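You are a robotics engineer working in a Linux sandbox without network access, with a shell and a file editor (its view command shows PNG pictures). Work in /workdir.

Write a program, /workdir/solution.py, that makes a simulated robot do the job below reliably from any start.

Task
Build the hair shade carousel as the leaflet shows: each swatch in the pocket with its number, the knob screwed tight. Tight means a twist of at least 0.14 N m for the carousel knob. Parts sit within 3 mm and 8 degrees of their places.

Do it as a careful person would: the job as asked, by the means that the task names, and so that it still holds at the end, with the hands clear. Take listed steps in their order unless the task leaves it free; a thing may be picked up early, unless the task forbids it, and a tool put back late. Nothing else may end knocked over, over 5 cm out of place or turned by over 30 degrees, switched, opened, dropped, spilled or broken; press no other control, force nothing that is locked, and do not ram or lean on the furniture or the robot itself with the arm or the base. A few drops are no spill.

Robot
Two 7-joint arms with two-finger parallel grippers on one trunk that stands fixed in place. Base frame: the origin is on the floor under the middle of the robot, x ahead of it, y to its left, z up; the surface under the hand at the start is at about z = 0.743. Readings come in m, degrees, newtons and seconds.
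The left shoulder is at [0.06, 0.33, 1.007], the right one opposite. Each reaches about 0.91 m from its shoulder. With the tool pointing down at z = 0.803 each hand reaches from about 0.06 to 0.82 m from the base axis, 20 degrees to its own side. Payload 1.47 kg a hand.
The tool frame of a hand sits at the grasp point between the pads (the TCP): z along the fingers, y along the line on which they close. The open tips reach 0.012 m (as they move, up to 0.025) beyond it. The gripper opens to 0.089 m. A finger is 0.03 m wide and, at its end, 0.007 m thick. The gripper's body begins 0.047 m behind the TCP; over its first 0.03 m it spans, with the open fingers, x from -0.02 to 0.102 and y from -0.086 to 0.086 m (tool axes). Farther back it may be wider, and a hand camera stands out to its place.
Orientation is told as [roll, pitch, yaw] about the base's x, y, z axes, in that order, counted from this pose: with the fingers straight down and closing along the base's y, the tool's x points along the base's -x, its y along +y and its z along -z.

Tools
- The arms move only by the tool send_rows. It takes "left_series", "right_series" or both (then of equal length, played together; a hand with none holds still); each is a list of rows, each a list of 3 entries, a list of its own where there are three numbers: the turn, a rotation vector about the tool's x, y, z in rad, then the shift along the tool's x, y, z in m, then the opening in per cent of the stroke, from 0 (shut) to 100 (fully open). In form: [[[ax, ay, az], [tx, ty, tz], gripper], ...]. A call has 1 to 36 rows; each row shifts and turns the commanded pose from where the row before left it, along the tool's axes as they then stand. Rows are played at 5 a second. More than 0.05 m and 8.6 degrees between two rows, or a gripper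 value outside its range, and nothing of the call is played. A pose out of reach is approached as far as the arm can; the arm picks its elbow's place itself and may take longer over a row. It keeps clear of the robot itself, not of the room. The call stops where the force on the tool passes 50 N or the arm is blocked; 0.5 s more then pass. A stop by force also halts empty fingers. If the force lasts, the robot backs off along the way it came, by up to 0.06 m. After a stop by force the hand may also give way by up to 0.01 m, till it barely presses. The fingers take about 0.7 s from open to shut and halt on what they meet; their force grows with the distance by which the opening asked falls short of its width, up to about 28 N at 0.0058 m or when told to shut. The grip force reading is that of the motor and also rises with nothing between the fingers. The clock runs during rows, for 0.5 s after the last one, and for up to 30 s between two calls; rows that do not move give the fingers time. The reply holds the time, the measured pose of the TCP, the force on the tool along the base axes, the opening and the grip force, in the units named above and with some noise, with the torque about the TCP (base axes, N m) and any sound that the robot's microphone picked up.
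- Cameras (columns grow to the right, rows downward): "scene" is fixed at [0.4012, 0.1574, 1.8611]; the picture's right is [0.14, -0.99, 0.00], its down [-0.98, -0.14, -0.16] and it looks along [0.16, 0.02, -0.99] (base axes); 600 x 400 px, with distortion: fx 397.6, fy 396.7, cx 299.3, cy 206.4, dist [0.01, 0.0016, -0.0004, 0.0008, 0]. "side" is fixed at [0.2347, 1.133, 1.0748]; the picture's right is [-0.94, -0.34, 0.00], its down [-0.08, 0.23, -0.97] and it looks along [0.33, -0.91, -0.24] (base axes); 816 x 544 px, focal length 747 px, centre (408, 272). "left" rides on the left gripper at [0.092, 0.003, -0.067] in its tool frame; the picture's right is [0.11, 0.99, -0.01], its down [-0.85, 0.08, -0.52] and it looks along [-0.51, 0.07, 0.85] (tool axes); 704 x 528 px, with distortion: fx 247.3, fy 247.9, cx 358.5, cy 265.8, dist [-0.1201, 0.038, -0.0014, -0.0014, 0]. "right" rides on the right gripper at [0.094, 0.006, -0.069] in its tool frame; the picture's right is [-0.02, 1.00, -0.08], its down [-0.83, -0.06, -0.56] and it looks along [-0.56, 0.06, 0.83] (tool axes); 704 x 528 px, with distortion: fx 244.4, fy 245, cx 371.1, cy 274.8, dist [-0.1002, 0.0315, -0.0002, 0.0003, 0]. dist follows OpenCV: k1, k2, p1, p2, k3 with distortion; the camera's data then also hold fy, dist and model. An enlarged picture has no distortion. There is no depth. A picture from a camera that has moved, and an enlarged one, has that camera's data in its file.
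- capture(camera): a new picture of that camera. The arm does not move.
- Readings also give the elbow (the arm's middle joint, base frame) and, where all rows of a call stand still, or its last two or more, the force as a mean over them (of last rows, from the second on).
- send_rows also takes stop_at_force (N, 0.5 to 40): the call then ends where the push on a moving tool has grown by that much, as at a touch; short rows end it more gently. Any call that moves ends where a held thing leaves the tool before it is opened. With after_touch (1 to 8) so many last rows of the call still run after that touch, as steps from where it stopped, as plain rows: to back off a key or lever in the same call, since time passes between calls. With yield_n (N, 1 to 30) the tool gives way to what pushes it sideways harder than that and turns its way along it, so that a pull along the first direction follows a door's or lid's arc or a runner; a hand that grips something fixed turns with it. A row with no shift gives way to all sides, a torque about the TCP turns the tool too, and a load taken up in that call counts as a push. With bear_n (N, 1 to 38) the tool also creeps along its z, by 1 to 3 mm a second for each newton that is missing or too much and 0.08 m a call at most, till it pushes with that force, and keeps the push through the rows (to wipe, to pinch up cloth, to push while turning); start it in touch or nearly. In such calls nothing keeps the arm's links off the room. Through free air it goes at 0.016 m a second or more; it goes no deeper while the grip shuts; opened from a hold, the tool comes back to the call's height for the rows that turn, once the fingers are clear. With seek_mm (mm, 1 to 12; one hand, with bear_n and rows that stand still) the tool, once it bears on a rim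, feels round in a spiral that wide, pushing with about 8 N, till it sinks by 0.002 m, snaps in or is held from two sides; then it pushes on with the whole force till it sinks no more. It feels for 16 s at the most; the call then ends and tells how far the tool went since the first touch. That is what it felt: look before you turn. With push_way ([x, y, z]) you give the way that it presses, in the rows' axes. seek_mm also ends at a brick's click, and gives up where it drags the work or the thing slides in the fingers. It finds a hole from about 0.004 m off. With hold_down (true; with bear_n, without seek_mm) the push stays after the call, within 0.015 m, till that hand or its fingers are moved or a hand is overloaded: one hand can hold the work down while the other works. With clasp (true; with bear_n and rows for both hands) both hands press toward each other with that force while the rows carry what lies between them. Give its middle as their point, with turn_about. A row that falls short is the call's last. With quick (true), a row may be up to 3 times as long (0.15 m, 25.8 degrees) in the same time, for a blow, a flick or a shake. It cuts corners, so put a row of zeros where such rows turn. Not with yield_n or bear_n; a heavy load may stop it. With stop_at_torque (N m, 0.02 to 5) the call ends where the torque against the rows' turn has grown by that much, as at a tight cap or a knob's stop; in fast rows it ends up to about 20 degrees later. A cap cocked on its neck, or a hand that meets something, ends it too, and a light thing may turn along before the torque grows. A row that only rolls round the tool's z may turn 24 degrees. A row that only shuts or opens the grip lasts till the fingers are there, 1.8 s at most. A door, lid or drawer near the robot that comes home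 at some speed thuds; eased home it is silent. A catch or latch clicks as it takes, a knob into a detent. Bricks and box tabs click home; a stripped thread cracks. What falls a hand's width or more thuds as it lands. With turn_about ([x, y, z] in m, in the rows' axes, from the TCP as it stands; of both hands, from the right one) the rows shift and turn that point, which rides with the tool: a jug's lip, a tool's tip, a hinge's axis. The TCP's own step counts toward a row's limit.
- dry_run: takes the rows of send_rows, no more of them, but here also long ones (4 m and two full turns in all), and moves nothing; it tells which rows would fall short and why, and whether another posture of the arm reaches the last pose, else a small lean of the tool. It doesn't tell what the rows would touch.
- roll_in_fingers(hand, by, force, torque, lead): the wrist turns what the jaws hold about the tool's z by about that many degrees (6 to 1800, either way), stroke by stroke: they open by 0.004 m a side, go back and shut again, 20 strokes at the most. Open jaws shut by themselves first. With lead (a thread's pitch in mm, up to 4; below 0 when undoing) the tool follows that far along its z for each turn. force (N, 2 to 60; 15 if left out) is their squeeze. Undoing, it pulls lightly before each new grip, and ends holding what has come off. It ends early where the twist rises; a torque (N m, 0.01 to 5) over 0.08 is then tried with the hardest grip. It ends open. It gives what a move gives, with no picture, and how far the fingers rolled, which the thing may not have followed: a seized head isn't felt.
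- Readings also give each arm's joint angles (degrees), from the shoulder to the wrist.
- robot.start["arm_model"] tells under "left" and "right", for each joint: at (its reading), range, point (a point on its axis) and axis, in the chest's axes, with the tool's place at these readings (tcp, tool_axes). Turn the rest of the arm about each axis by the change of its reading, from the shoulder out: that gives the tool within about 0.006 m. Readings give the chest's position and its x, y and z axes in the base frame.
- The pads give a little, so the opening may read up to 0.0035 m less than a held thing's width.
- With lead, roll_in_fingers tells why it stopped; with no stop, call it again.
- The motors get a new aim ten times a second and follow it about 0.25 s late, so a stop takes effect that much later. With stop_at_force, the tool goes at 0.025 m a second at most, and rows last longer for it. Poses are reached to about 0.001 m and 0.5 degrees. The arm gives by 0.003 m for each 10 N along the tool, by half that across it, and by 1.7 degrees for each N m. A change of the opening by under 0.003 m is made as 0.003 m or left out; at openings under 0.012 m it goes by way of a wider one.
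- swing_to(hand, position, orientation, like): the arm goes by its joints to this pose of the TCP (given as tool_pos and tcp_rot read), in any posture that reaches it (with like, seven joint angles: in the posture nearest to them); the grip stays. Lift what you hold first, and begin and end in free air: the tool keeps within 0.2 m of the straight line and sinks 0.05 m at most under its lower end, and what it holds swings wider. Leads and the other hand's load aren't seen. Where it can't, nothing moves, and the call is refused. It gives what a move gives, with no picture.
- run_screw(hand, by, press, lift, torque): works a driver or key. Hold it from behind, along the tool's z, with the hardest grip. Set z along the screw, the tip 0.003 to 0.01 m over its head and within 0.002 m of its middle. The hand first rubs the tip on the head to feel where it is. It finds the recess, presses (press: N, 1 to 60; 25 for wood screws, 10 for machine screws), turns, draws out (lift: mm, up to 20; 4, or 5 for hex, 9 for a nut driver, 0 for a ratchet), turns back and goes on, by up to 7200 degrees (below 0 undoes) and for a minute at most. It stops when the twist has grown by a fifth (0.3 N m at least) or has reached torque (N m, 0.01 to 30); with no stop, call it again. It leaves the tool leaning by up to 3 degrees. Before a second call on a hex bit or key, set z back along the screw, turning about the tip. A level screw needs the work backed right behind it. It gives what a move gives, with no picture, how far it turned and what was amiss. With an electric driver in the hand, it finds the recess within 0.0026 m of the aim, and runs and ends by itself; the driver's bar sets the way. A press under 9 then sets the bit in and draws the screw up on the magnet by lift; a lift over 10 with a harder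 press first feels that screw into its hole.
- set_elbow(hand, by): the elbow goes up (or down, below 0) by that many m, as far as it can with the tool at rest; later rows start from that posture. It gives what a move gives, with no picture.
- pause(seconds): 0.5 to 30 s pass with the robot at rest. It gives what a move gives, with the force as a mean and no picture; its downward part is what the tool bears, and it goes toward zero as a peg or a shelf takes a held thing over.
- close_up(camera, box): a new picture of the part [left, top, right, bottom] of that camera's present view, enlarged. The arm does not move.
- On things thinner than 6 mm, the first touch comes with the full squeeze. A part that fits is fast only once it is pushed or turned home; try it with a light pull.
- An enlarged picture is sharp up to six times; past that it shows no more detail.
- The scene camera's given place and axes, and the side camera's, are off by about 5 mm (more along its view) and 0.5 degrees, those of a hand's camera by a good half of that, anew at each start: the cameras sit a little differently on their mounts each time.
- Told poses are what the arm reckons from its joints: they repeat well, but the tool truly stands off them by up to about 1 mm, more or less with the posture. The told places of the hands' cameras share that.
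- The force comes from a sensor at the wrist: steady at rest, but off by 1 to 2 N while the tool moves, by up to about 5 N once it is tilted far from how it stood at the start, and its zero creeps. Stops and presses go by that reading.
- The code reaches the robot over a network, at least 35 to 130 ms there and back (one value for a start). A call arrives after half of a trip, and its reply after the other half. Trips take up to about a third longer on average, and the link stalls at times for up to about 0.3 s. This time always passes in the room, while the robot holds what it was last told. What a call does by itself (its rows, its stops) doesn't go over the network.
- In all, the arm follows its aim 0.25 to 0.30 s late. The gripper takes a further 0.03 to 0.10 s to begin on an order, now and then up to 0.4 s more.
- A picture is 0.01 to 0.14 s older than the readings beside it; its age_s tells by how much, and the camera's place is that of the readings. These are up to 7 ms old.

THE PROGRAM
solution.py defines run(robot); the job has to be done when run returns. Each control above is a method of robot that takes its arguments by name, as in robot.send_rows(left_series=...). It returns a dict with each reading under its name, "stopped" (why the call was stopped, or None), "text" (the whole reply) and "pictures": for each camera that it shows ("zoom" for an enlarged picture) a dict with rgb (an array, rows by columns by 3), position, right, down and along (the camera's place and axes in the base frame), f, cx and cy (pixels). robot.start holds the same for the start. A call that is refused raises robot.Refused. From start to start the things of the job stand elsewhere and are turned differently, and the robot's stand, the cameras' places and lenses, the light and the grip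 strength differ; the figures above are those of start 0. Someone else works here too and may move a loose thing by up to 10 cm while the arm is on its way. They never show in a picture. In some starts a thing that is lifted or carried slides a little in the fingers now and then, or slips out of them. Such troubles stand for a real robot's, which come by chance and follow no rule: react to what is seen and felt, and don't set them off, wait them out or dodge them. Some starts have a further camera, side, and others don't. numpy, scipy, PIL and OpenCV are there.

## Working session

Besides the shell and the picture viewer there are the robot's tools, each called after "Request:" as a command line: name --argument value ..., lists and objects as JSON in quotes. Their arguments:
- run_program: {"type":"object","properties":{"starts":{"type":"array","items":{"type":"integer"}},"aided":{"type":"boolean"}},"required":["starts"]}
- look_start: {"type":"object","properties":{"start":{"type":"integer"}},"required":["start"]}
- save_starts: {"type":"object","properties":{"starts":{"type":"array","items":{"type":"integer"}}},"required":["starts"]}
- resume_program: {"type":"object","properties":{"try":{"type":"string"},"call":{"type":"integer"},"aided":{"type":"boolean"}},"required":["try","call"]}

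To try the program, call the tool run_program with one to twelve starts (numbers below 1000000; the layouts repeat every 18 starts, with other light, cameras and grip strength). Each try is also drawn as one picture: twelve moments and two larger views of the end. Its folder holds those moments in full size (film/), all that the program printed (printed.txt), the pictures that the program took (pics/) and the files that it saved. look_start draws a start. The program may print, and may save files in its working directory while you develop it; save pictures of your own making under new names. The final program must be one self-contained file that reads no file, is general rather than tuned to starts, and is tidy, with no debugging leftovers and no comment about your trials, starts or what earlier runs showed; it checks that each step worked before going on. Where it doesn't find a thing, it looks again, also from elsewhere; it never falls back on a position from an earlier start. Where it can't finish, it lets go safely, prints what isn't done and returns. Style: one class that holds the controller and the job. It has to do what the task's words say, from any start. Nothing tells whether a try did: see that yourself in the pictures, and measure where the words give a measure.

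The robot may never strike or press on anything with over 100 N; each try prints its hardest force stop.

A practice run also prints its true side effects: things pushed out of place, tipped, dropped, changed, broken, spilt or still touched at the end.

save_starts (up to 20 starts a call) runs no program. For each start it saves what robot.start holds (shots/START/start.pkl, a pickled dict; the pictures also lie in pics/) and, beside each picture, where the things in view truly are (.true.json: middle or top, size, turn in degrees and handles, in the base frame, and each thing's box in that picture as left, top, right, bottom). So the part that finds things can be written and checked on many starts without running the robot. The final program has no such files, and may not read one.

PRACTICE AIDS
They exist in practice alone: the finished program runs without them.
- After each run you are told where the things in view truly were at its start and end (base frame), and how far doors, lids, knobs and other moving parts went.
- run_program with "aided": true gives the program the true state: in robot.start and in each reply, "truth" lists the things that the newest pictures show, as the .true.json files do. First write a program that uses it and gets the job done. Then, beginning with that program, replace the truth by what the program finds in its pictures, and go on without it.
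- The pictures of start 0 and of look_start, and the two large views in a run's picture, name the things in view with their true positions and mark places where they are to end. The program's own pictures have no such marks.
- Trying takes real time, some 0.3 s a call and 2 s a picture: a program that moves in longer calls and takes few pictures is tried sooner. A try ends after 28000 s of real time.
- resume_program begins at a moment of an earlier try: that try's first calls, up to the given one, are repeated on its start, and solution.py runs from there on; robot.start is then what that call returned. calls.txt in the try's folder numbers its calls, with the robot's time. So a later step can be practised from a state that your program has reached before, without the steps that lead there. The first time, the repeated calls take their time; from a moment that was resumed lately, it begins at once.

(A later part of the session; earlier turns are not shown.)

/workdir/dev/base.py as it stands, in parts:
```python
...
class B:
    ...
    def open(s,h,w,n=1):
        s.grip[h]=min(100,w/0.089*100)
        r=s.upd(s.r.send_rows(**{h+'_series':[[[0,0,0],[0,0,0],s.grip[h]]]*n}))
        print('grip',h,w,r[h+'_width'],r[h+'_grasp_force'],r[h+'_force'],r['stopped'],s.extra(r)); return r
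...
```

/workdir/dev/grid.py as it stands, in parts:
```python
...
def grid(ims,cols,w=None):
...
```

View /workdir/v/a.png

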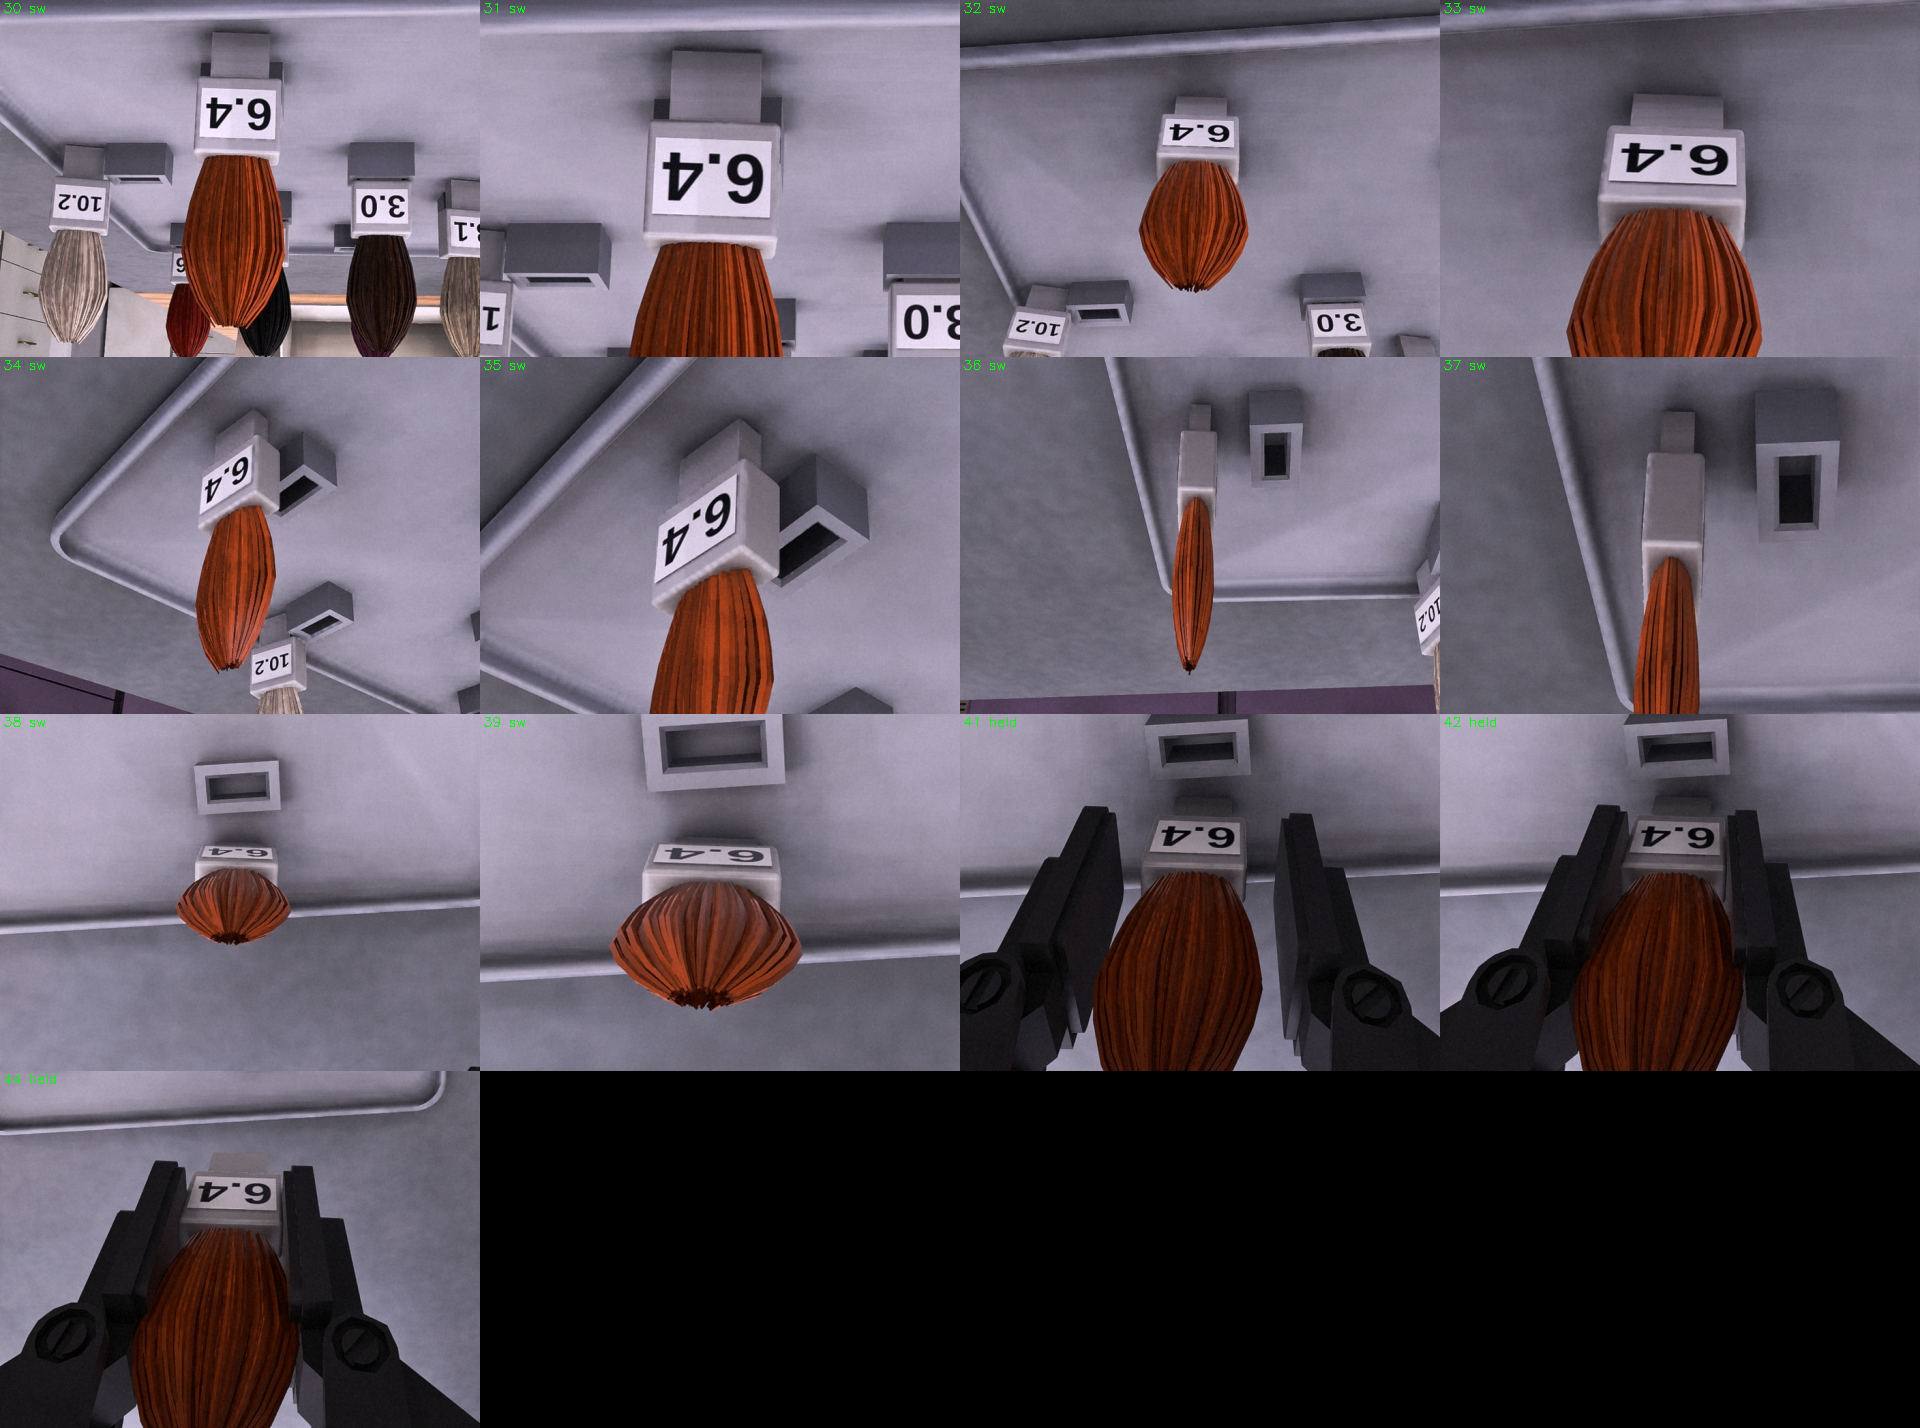

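```bash
cd /workdir; cat > dev/meas.py <<'E'
import numpy as np,cv2,pickle,sys
from scipy.spatial.transform import Rotation as Rot
sys.path.insert(0,'dev'); from grid import grid
R0=np.diag([-1.,1,-1])
def mkview(e):
    p=e['pic'];h=e['cam']
    v=dict(R=np.stack([p['right'],p['down'],p['along']],1),c=np.array(p['position']),f=p['f'],cx=p['cx']-.5,cy=p['cy']-.5,rgb=p['rgb'],hand=h)
    v['img']=cv2.GaussianBlur(p['rgb'].astype(np.float32),(0,0),0.9)
    if h in('left','right'):
        v['tp']=np.array(e['st'][h+'_tool_pos']); v['tR']=Rot.from_euler('xyz',e['st'][h+'_tcp_rot'],degrees=True).as_matrix()@R0; v['w']=e['st'][h+'_width']
    return v
def cam(v,m):
    return v['c']+v['tR']@m[:3], v['R']@Rot.from_rotvec(m[3:6]).as_matrix()
def proj(v,P,m):
    c,R=cam(v,m); q=(P-c)@R
    return np.stack([v['cx']+v['f']*q[:,0]/q[:,2],v['cy']+v['f']*q[:,1]/q[:,2]],1)
def line(a,b,n,trim=.12):
    a,b=np.array(a,float),np.array(b,float); t=np.linspace(trim,1-trim,n)[:,None]
    return np.hstack([a+(b-a)*t,np.tile((b-a)/np.linalg.norm(b-a),(n,1))])
def arc(r,z,n,a0=0,a1=2*np.pi):
    a=a0+(np.arange(n)+.5)/n*(a1-a0); return np.stack([r*np.cos(a),r*np.sin(a),z+0*a,-np.sin(a),np.cos(a),0*a],1)
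def rz(a): return np.array([[np.cos(a),-np.sin(a),0],[np.sin(a),np.cos(a),0],[0,0,1]])
def tf(E,R,t=0): return np.hstack([E[:,:3]@R.T+t,E[:,3:6]@R.T,E[:,6:]])
def pol(E,p): return np.hstack([E,np.full((len(E),1),p)])
def hidden(P,eye,boxes):
    h=np.zeros(len(P),bool)
    for c,R,half in boxes:
        o=(P-c)@R; d=(eye-P)@R; d[np.abs(d)<1e-9]=1e-9
        t1=(-np.array(half)-o)/d; t2=(np.array(half)-o)/d
        lo=np.minimum(t1,t2).max(1); hi=np.maximum(t1,t2).min(1)
        h|=(hi>np.maximum(lo,0))&(lo<1)
    return h
def search(v,uv,n,reach,sign):
    s=np.arange(-reach-2,reach+2.01,.5); t=np.stack([-n[:,1],n[:,0]],1)
    pr=0
    for o in(-1.5,0,1.5):
        q=(uv[:,None]+s[None,:,None]*n[:,None]+o*t[:,None]).astype(np.float32)
        pr=pr+cv2.remap(v['img'],q[...,0],q[...,1],cv2.INTER_LINEAR,borderMode=cv2.BORDER_REPLICATE)/3
    d=pr[:,2:]-pr[:,:-2]; g=np.linalg.norm(d,axis=2); g[d.sum(2)*sign[:,None]<0]=0; s=s[1:-1]
    pk=(g[:,1:-1]>=g[:,:-2])&(g[:,1:-1]>g[:,2:]); sc=np.where(pk,g[:,1:-1],0)**.7*np.exp(-.5*(s[1:-1]/reach)**2*1.5)
    i=sc.argmax(1)+1; k=np.arange(len(i)); a,b,c=g[k,i-1],g[k,i],g[k,i+1]
    return s[i]+.25*(a-c)/np.minimum(a-2*b+c,-1e-6), (b>2.5)&(sc.max(1)>0)
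def fit(views,model,x,sig,reaches=(20,12,8,5,3,2,2),show=None):
    names=[k for k in sig]; x=dict(x); x0=dict(x)
    M=lambda x:np.array([x.get(k,0) for k in('mx','my','mz','ma','mb','mc')])
    for reach in reaches:
        obs=[]
        for v in views:
            eye=cam(v,M(x))[0]; E,boxes=model(x,eye,v)
            uv=proj(v,E[:,:3],M(x)); t=proj(v,E[:,:3]+1e-4*E[:,3:6],M(x))-uv; t/=np.linalg.norm(t,axis=1)[:,None]; n=np.stack([t[:,1],-t[:,0]],1)
            off,ok=search(v,uv,n,reach,E[:,6]); H,W=v['img'].shape[:2]
            ok&=~hidden(E[:,:3],eye,boxes)&(uv[:,0]>3)&(uv[:,0]<W-4)&(uv[:,1]>3)&(uv[:,1]<H-4)
            obs.append((v,eye,ok,(uv+off[:,None]*n)[ok],n[ok]))
        resv=lambda x:[((proj(v,model(x,eye,v)[0][ok,:3],M(x))-q)*n).sum(1) for v,eye,ok,q,n in obs]
        res=lambda x:np.concatenate(resv(x))
        r=res(x); S=np.array([sig[k] for k in names])
        J=np.stack([(res({**x,k:x[k]+sig[k]*1e-3})-r)*1e3 for k in names],1); d=np.zeros(len(S)); p=np.array([x[k]-x0[k] for k in names])/S
        for it in range(8):
            e=r+J@d; w=1/(1+(e/max(.4,reach/5))**2)**2/.5**2
            A=(J.T*w)@J+np.eye(len(S)); d=-np.linalg.solve(A,(J.T*w)@r+p)
        for k,dd in zip(names,d*S): x[k]+=dd
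    rv=resv(x); print('n',[len(a) for a in rv],'med',[round(float(np.median(abs(a))),2) for a in rv])
    sd=np.sqrt(np.diag(np.linalg.inv(A)))*S
    print(' '.join(f"{k}={x[k]:.5g}±{s:.1g}" for k,s in zip(names,sd)))
    if show:
        ims=[]
        for v,eye,ok,q,n in obs:
            im=v['rgb'][:,:,::-1].copy()
            for u in proj(v,model(x,eye,v)[0][ok,:3],M(x)): cv2.circle(im,(int(u[0]*16),int(u[1]*16)),18,(0,255,0),-1,cv2.LINE_AA,4)
            ims.append(im)
        cv2.imwrite('v/a.png',grid(ims[:show],2 if show<=4 else 3))
    return x
MS=dict(mx=.003,my=.003,mz=.003,ma=.006,mb=.006,mc=.006)
def wheel(x,eye,v):
    E=[];B=[];g=x['gap']
    for i in range(8):
        a=np.pi/8
        S=[]
        if i<6:
            S+=[pol(arc(x['ro'],x['zd'],10,-a+.06,a-.06),-1),pol(arc(x['ri'],x['zd'],8,-a+.06,a-.06),1),
            tf(pol(line([x['ri'],-g,x['zd']],[x['ro'],-x['gap2'],x['zd']],6),1),rz(a+x['tw'])),tf(pol(line([x['ri'],g,x['zd']],[x['ro'],x['gap2'],x['zd']],6),-1),rz(-a+x['tw']))]
        r,w,t=x['rp'],x['pw'],x['pt']
        C=[(r-t,-w),(r+t,-w),(r+t,w),(r-t,w)]
        el=(eye-[x['x'],x['y'],x['z']])@rz(x['a']+i*np.pi/4)/x['k']*1000
        face=[el[1]<-w,el[0]>r+t,el[1]>w,el[0]<r-t] if 'face%d'%i not in v else v['face%d'%i]
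        v['face%d'%i]=face
        for j in range(4):
            z=x['zd'] if face[j] else x['zp']
            S.append(pol(line([*C[j],z],[*C[(j+1)%4],z],4 if j%2==0 else 7),-1 if (i>1 or j!=1) else 0))
        E.append(tf(np.vstack(S),rz(i*np.pi/4))); B.append((rz(i*np.pi/4)@[r,0,x['zp']/2],rz(i*np.pi/4),np.array([t,w,x['zp']/2])-.3))
    e=(eye-[x['x'],x['y'],x['z']])@rz(x['a']); ae=v.setdefault('ae',np.arctan2(e[1],e[0]))
    E+=[pol(arc(x['rb'],x['zh'],24),-1),pol(arc(x['rh'],x['zd'],12,ae-1,ae+1),-1),pol(arc(x['rh'],x['zh']-x['ch'],20,ae+1.8,ae+4.5),-1)]
    B+=[(np.array([0,0,x['zh']/2]),rz(a),np.array([.69*x['rh'],.69*x['rh'],x['zh']/2-.3])) for a in(0,.52,1.05)]
    R=rz(x['a']);k=x['k']/1000;t=np.array([x['x'],x['y'],x['z']]);E=np.vstack(E);E[:,:3]*=k
    return tf(E,R,t),[(R@c*k+t,R@Q,h*k) for c,Q,h in B]
E
cat > dev/m1.py <<'E'
from meas import *
L=pickle.load(open('runs/005_start9/log.pkl','rb'))
V=[mkview(e) for e in L if e['tag']=='wheel']
x=dict(x=.717,y=.488,z=.7395,a=np.radians(131+247.5),k=.213/.2,gap=1.5,gap2=1.8,tw=0,ro=97.8,ri=71.5,zd=4.5,rp=59,pw=12.5,pt=7,zp=19,rb=6.5,zh=34,rh=17,ch=1,**{k:0 for k in MS})
P=dict(x=.003,y=.003,z=.003,a=.2)
x=fit(V,wheel,x,{**P,**MS},(30,20,12,8,5))
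x=fit(V,wheel,x,{**P,**MS,'tw':.01,**{k:2 for k in 'gap gap2 ro ri rp pw pt zp rb zh rh ch'.split()}},(6,4,3,2,2),show=4)
E
python3 dev/m1.py
```

```text
n [256, 256, 241, 242, 252, 265, 231, 282] med [0.88, 0.91, 0.91, 0.8, 0.9, 1.21, 0.83, 1.37]
x=0.71722±2e-05 y=0.48834±2e-05 z=0.74006±5e-05 a=6.6117±0.0005 mx=-0.0006644±6e-05 my=-0.0025729±7e-05 mz=0.0011671±6e-05 ma=0.0063791±0.0002 mb=0.0032213±0.0003 mc=-0.0045688±0.0004
n [235, 229, 216, 225, 234, 230, 217, 239] med [0.4, 0.42, 0.19, 0.29, 0.25, 0.24, 0.28, 0.45]
x=0.71723±2e-05 y=0.48846±2e-05 z=0.74185±6e-05 a=6.6201±0.0009 mx=-0.00087942±7e-05 my=-0.0028304±7e-05 mz=0.002135±0.0001 ma=0.0060255±0.0002 mb=0.0040611±0.0003 mc=-0.0044089±0.0004 tw=-0.0087606±0.0009 gap=0.98854±0.1 gap2=1.7104±0.06 ro=96.7±0.05 ri=72.187±0.04 rp=58.835±0.04 pw=13.032±0.05 pt=6.7396±0.04 zp=16.841±0.2 rb=6.2035±0.02 zh=32.331±0.09 rh=17.011±0.03 ch=1.2455±0.1
```

View /workdir/v/a.png

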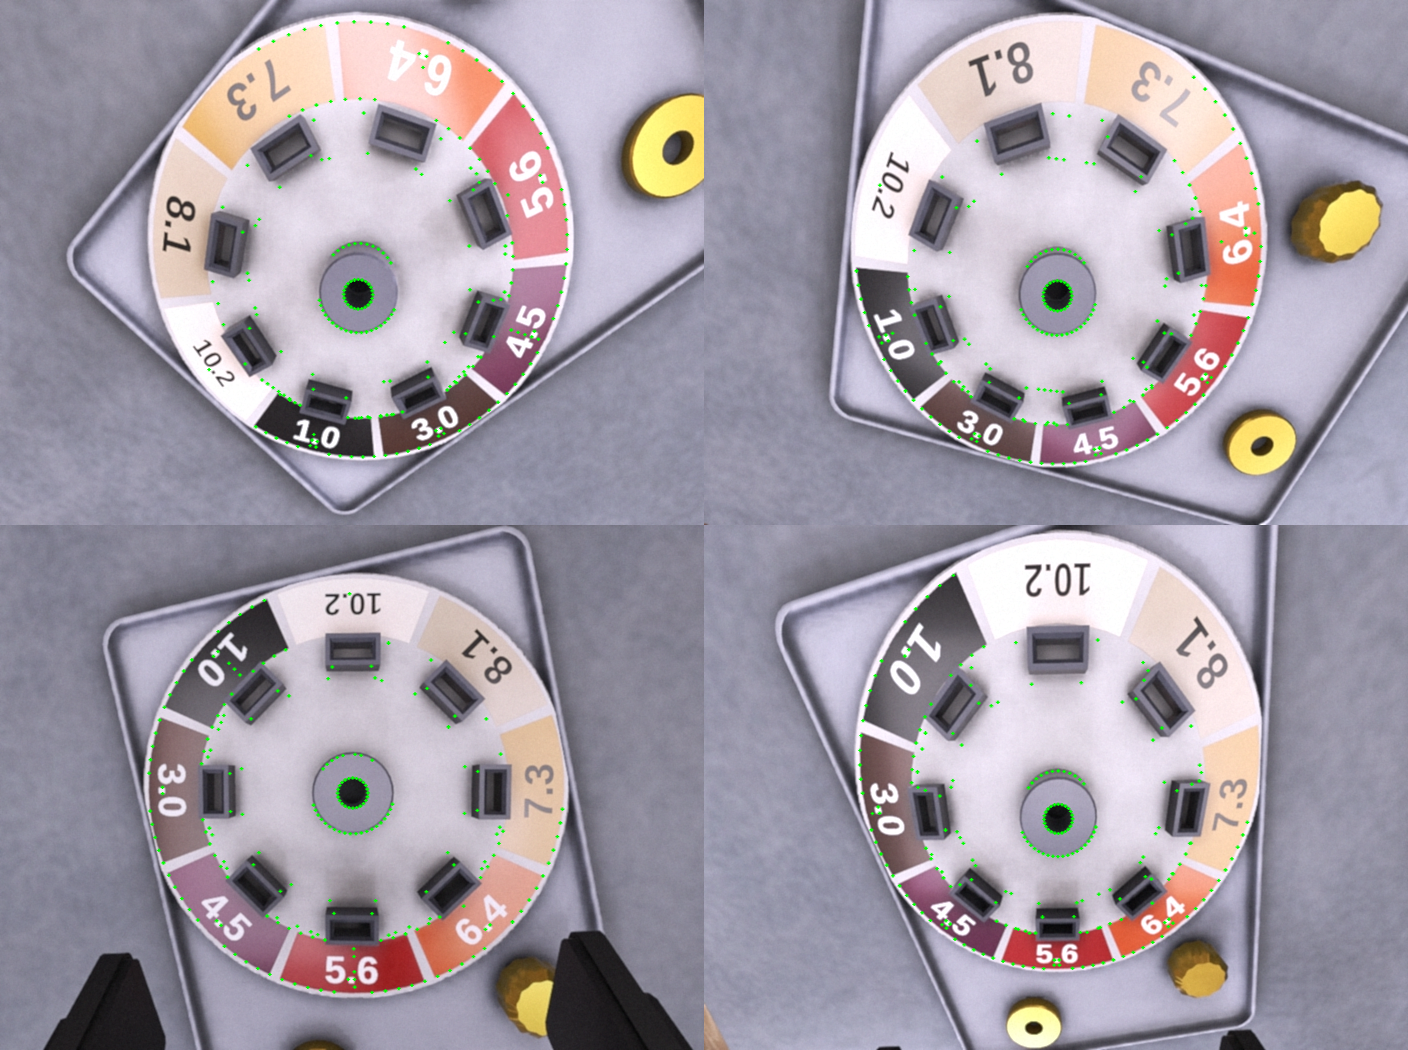

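```bash
cd /workdir; sed -i 's/131+247.5/131+270/; s/ro=97.8,ri=71.5/ro=96.7,ri=72.2/' dev/m1.py; cat >> dev/m1.py <<'E'
x=fit(V,wheel,x,{**P,**MS,'tw':.01,**{k:2 for k in 'gap gap2 ro ri rp pw pt zp rb zh rh ch'.split()}},(3,2,2),show=4)
m={k:x[k] for k in MS}
def place(x,E,B=()):
    R=rz(x['a']);k=x['k']/1000;t=np.array([x['x'],x['y'],x['z']]);E=np.vstack(E);E[:,:3]*=k
    return tf(E,R,t),[(R@c*k+t,R@Q,np.array(h)*k) for c,Q,h in B]
def az(x,eye,v):
    e=(eye-[x['x'],x['y'],x['z']])@rz(x['a']); return v.setdefault('ae',np.arctan2(e[1],e[0]))
def sides(r,z0,z1,ae,n,d=200):
    b=np.arccos(r/d)
    return np.vstack([pol(line([r*np.cos(ae+s*b),r*np.sin(ae+s*b),z0],[r*np.cos(ae+s*b),r*np.sin(ae+s*b),z1],n),0) for s in(1,-1)])
def ring(x,eye,v):
    ae=az(x,eye,v)
    return place(x,[pol(arc(x['rb'],x['h'],30),0),pol(arc(x['r'],x['c0'],20,ae-1.2,ae+1.2),0),pol(arc(x['r'],x['h']-x['c'],24,ae+1.7,ae+4.58),0),sides(x['r'],2,8,ae,5)])
V=[mkview(e) for e in L if e['tag']=='bearing ring']
fit(V,ring,dict(x=.567,y=.515,z=.7395,a=0,k=1.065,rb=6.2,h=10,r=18.5,c=.8,c0=.5,**m),dict(x=.002,y=.002,rb=1,h=1,r=1,c=1,c0=1),show=3); a=cv2.imread('v/a.png')
def knob(x,eye,v):
    ae=az(x,eye,v)
    return place(x,[pol(arc(x['rt'],x['h'],60),0),pol(arc(x['r'],x['c0'],30,ae-1.2,ae+1.2),0),sides(x['r'],5,15,ae,7)])
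V=[mkview(e) for e in L if e['tag']=='carousel knob']
fit(V,knob,dict(x=.611,y=.405,z=.7395,a=0,k=1.065,rt=12.5,h=22,r=15.5,c0=3,**m),dict(x=.002,y=.002,rt=1,h=1,r=1,c0=1),(20,20,15,15),show=3); b=cv2.imread('v/a.png')
def foot(x,eye,v):
    ae=az(x,eye,v)
    return place(x,[pol(arc(x['rt'],x['h'],20),0),pol(arc(x['r'],x['c0'],30,ae-1.1,ae+1.1),-1),pol(arc(x['r2'],x['c1'],50,ae+1.6,ae+4.68),-1),pol(arc(x['rp'],x['zs'],14,ae-1.4,ae+1.4),0),sides(x['rp'],26,66,ae,12),sides(x['rs'],72,78,ae,5),pol(arc(x['rp'],x['zf'],8,ae-1.2,ae+1.2),0)])
V=[mkview(e) for e in L if e['tag']=='foot']
fit(V,foot,dict(x=.7,y=.193,z=.735,a=0,k=1.065,rt=2.7,h=80.8,r=62,r2=62,c0=0.5,c1=8,rp=5.7,zs=66.5,rs=4,zf=24,**m),dict(x=.002,y=.002,**{k:1.5 for k in 'rt h r r2 c0 c1 rp zs rs zf'.split()}),(12,8,5,4,3,3),show=8); c=cv2.imread('v/a.png')
cv2.imwrite('v/a.png',np.vstack([grid([a,b],2,800),grid([c],1,1600)]))
E
python3 dev/m1.py
```

```text
n [400, 398, 390, 393, 399, 399, 397, 392] med [0.75, 0.69, 0.56, 0.62, 0.74, 1.02, 0.81, 1.48]
x=0.71727±1e-05 y=0.48841±1e-05 z=0.74181±4e-05 a=6.9982±0.0004 mx=-0.0014799±5e-05 my=-0.0027965±5e-05 mz=0.0023139±4e-05 ma=0.0074754±0.0002 mb=0.0040378±0.0002 mc=-0.005187±0.0003
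n [383, 385, 385, 381, 388, 386, 395, 366] med [0.34, 0.31, 0.17, 0.22, 0.17, 0.21, 0.22, 0.28]
x=0.71724±1e-05 y=0.48845±1e-05 z=0.7419±5e-05 a=7.0058±0.0004 mx=-0.00088548±5e-05 my=-0.0028101±4e-05 mz=0.0022401±7e-05 ma=0.0058585±0.0002 mb=0.00414±0.0002 mc=-0.0047695±0.0003 tw=0.00021486±0.0003 gap=1.956±0.03 gap2=2.6612±0.03 ro=96.625±0.04 ri=72.14±0.03 rp=59.537±0.03 pw=11.972±0.02 pt=7.0868±0.02 zp=18.086±0.07 rb=6.1973±0.02 zh=32.272±0.08 rh=17.011±0.03 ch=1.2491±0.1
n [384, 387, 383, 380, 388, 386, 393, 365] med [0.33, 0.33, 0.17, 0.21, 0.17, 0.21, 0.22, 0.28]
x=0.71724±1e-05 y=0.48845±1e-05 z=0.74191±5e-05 a=7.0057±0.0004 mx=-0.0008914±5e-05 my=-0.0028096±4e-05 mz=0.0022427±7e-05 ma=0.005878±0.0002 mb=0.0041208±0.0002 mc=-0.0047319±0.0003 tw=0.00025538±0.0003 gap=1.954±0.03 gap2=2.6664±0.03 ro=96.62±0.04 ri=72.137±0.03 rp=59.517±0.03 pw=11.971±0.02 pt=7.105±0.02 zp=18.078±0.07 rb=6.1976±0.02 zh=32.256±0.08 rh=17.011±0.03 ch=1.2397±0.1
n [79, 74, 75] med [0.14, 1.14, 1.1]
x=0.56698±1e-05 y=0.51464±1e-05 rb=6.2931±0.01 h=10.321±0.02 r=18.255±0.01 c=0.34623±0.03 c0=0.51042±0.04
n [104, 104, 104] med [1.84, 2.0, 2.52]
x=0.61124±8e-06 y=0.405±8e-06 rt=11.988±0.006 h=22.996±0.02 r=15.891±0.01 c0=4.725±0.03
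n [115, 83, 142, 105, 156, 110, 140, 107] med [0.75, 1.12, 0.41, 0.3, 0.34, 0.42, 0.33, 0.35]
x=0.69992±8e-06 y=0.19358±7e-06 rt=2.9076±0.01 h=80.559±0.02 r=61.666±0.04 r2=61.269±0.03 c0=-0.26586±0.09 c1=11.796±0.04 rp=5.9563±0.007 zs=67.009±0.02 rs=4.0878±0.02 zf=23.69±0.03
```

View /workdir/v/a.png

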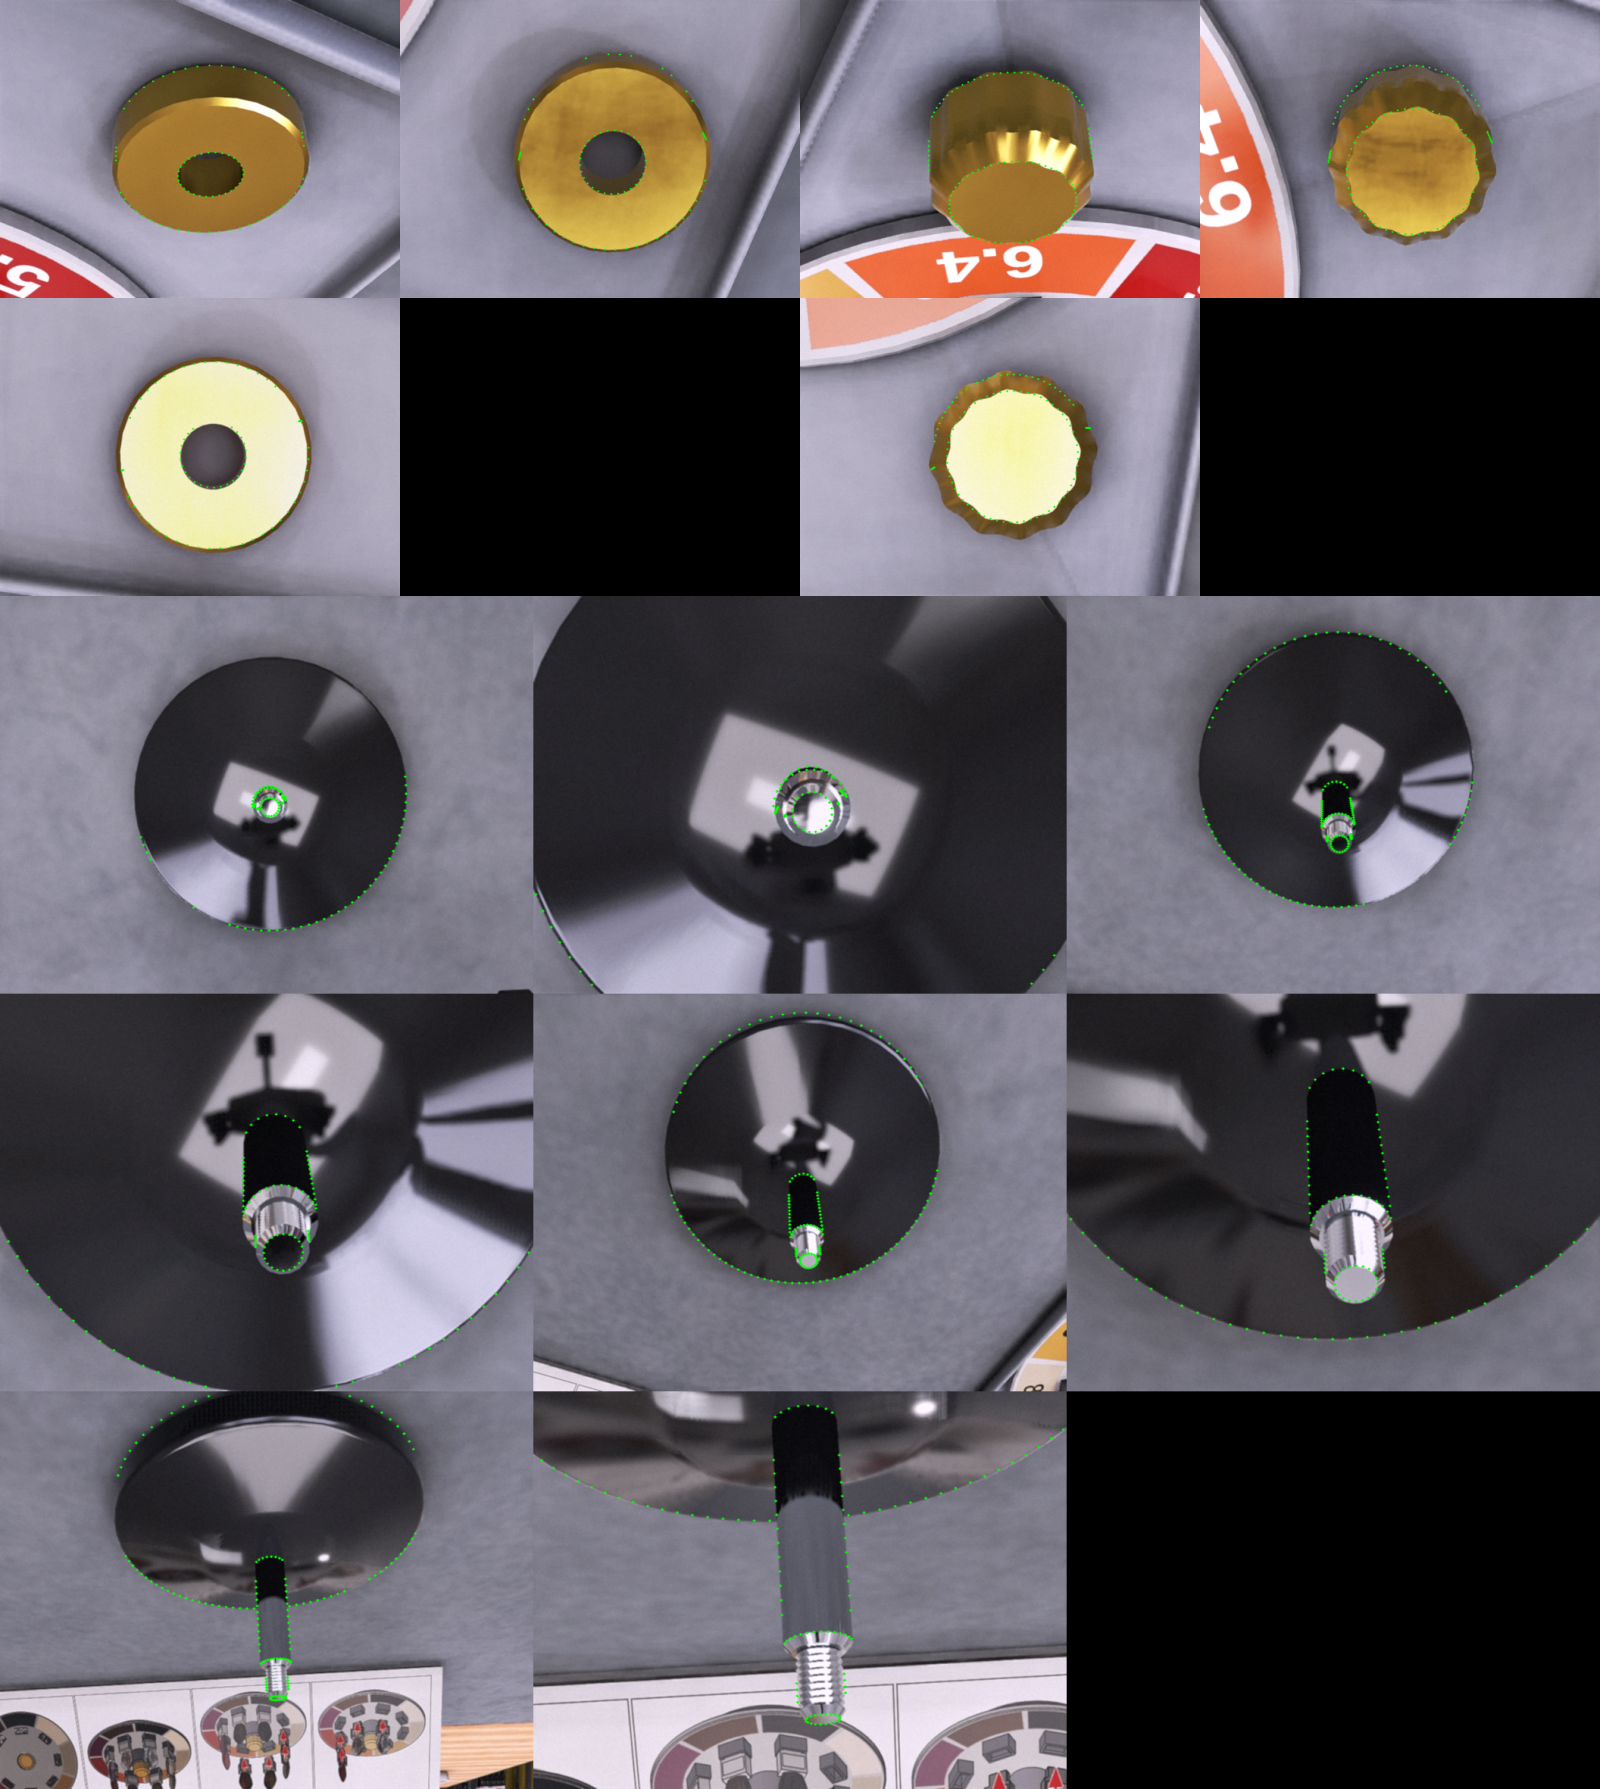

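```bash
cd /workdir; cat > dev/m2.py <<'E'
from meas import *
L=pickle.load(open('runs/005_start9/log.pkl','rb'))
def place(x,E,B=()):
    R=rz(x['a']);k=x['k']/1000;t=np.array([x['x'],x['y'],x['z']]);E=np.vstack(E);E[:,:3]*=k
    return tf(E,R,t),[(R@c*k+t,R@Q,np.array(h)*k) for c,Q,h in B]
def sw(x,eye,v):
    e=v.setdefault('e',(eye-[x['x'],x['y'],x['z']])@rz(x['a'])*1000/x['k']); s=np.sign(e[0]); E=[]
    t=s*x['lt']
    if abs(e[0])>20:
        C=[(-x['lw'],x['l0']),(x['lw'],x['l0']),(x['lw'],x['l1']),(-x['lw'],x['l1'])]
        E+=[pol(line([t,*C[j]],[t,*C[(j+1)%4]],10),0) for j in range(4)]
    for w,t,z0,z1 in((x['tw'],x['tt'],x['t0'],x['b0']),(x['bw'],x['bt'],x['b0'],x['b1'])):
        C=[(-t,-w),(t,-w),(t,w),(-t,w)]; face=[e[1]<-10,e[0]>4,e[1]>10,e[0]<-4]
        for j in range(4):
            if face[j]: E.append(pol(line([*C[j],z0],[*C[(j+1)%4],z0],8),0))
            elif z1>30: E.append(pol(line([*C[j],z1],[*C[(j+1)%4],z1],8),0))
            if face[j]!=face[j-1]: E.append(pol(line([*C[j],z0],[*C[j],z1],8),0))
    I=np.eye(3)
    return place(x,E,[(np.array([0,0,26.]),I,[4.3,11,11]),(np.array([0,0,60.]),I,[4,12,21])])
V=[mkview(e) for i,e in enumerate(L) if i in(31,33,35,37,39,41,30,32,34)]
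x=dict(x=.527,y=-.211,z=.7393,a=np.radians(76-90),k=1.065,lt=5,lw=10.5,l0=17.5,l1=35,tw=8.5,tt=2.9,t0=0.1,b0=14.5,bw=12,bt=4.8,b1=38,**{k:0 for k in MS})
P=dict(x=.001,y=.001,z=.001,a=.02)
x=fit(V,sw,x,{**P,**MS},(30,20,12,8,5))
x=fit(V,sw,x,{**P,**MS,**{k:1.5 for k in 'lt lw l0 l1 tw tt b0 bw bt b1'.split()}},(8,6,4,3,2,2),show=6)
m=np.array([x[k] for k in MS])
ims=[]
def ortho(v,o,ax,ay,n,res):
    g=np.stack(np.meshgrid(np.arange(n[0])-n[0]/2,np.arange(n[1])-n[1]/2),-1).reshape(-1,2)*res*1.065e-3
    uv=proj(v,o+g[:,:1]*ax+g[:,1:]*ay,m).astype(np.float32).reshape(n[1],n[0],2)
    im=cv2.remap(v['rgb'][:,:,::-1],uv[...,0],uv[...,1],cv2.INTER_CUBIC)
    for i in range(0,n[0],50):
        for j in range(0,n[1],50): cv2.circle(im,(i,j),1,(0,255,0),-1)
    return im
R=rz(x['a']);o=np.array([x['x'],x['y'],x['z']]);Z=np.array([0,0,1.])
ims=[ortho(mkview(L[30]),o+Z*.045*1.065,R[:,1],-Z,(400,900),.1),ortho(mkview(L[31]),o+Z*.045*1.065-R[:,0]*x['lt']*1.065e-3,-R[:,1],-Z,(400,900),.1),ortho(mkview(L[38]),o+Z*.014*1.065+R[:,0]*.026,R[:,0],R[:,1],(400,900),.05)]
cv2.imwrite('v/a.png',np.hstack([grid([cv2.imread('v/a.png')],1,1800)[:,:600],*ims]))
E
python3 dev/m2.py
```

```text
n [70, 52, 86, 79, 99, 88, 46, 72, 67] med [2.15, 1.79, 1.53, 2.31, 1.67, 1.35, 2.47, 1.18, 1.05]
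x=0.5274±2e-05 y=-0.20995±2e-05 z=0.73945±4e-05 a=-0.26289±0.002 mx=-0.0011772±0.0001 my=0.0060972±0.0001 mz=-0.0028716±8e-05 ma=0.0096608±0.0006 mb=-0.035031±0.0006 mc=0.052503±0.0008
n [63, 53, 83, 70, 86, 74, 44, 62, 61] med [0.93, 0.99, 0.48, 0.85, 0.9, 0.75, 0.67, 0.66, 0.6]
x=0.52737±2e-05 y=-0.21022±2e-05 z=0.73989±7e-05 a=-0.29562±0.002 mx=-0.003675±0.0002 my=0.0058209±0.0001 mz=-0.0020371±0.0001 ma=0.02053±0.0009 mb=-0.0321±0.0007 mc=0.048599±0.0009 lt=4.8836±0.03 lw=10.215±0.02 l0=17.366±0.06 l1=34.811±0.05 tw=8.5259±0.02 tt=3.0623±0.02 b0=12.696±0.05 bw=11.508±0.02 bt=4.5944±0.02 b1=37.357±0.1Traceback (most recent call last):
  File "/workdir/dev/m2.py", line 36, in <module>
    cv2.imwrite('v/a.png',np.hstack([grid([cv2.imread('v/a.png')],1,1800)[:,:600],*ims]))
                          ~~~~~~~~~^^^^^^^^^^^^^^^^^^^^^^^^^^^^^^^^^^^^^^^^^^^^^^^^^^^^^
    return _nx.concatenate(arrs, 1, dtype=dtype, casting=casting)
           ~~~~~~~~~~~~~~~^^^^^^^^^^^^^^^^^^^^^^^^^^^^^^^^^^^^^^^
ValueError: all the input array dimensions except for the concatenation axis must match exactly, but along dimension 0, the array at index 0 has size 894 and the array at index 1 has size 900
```

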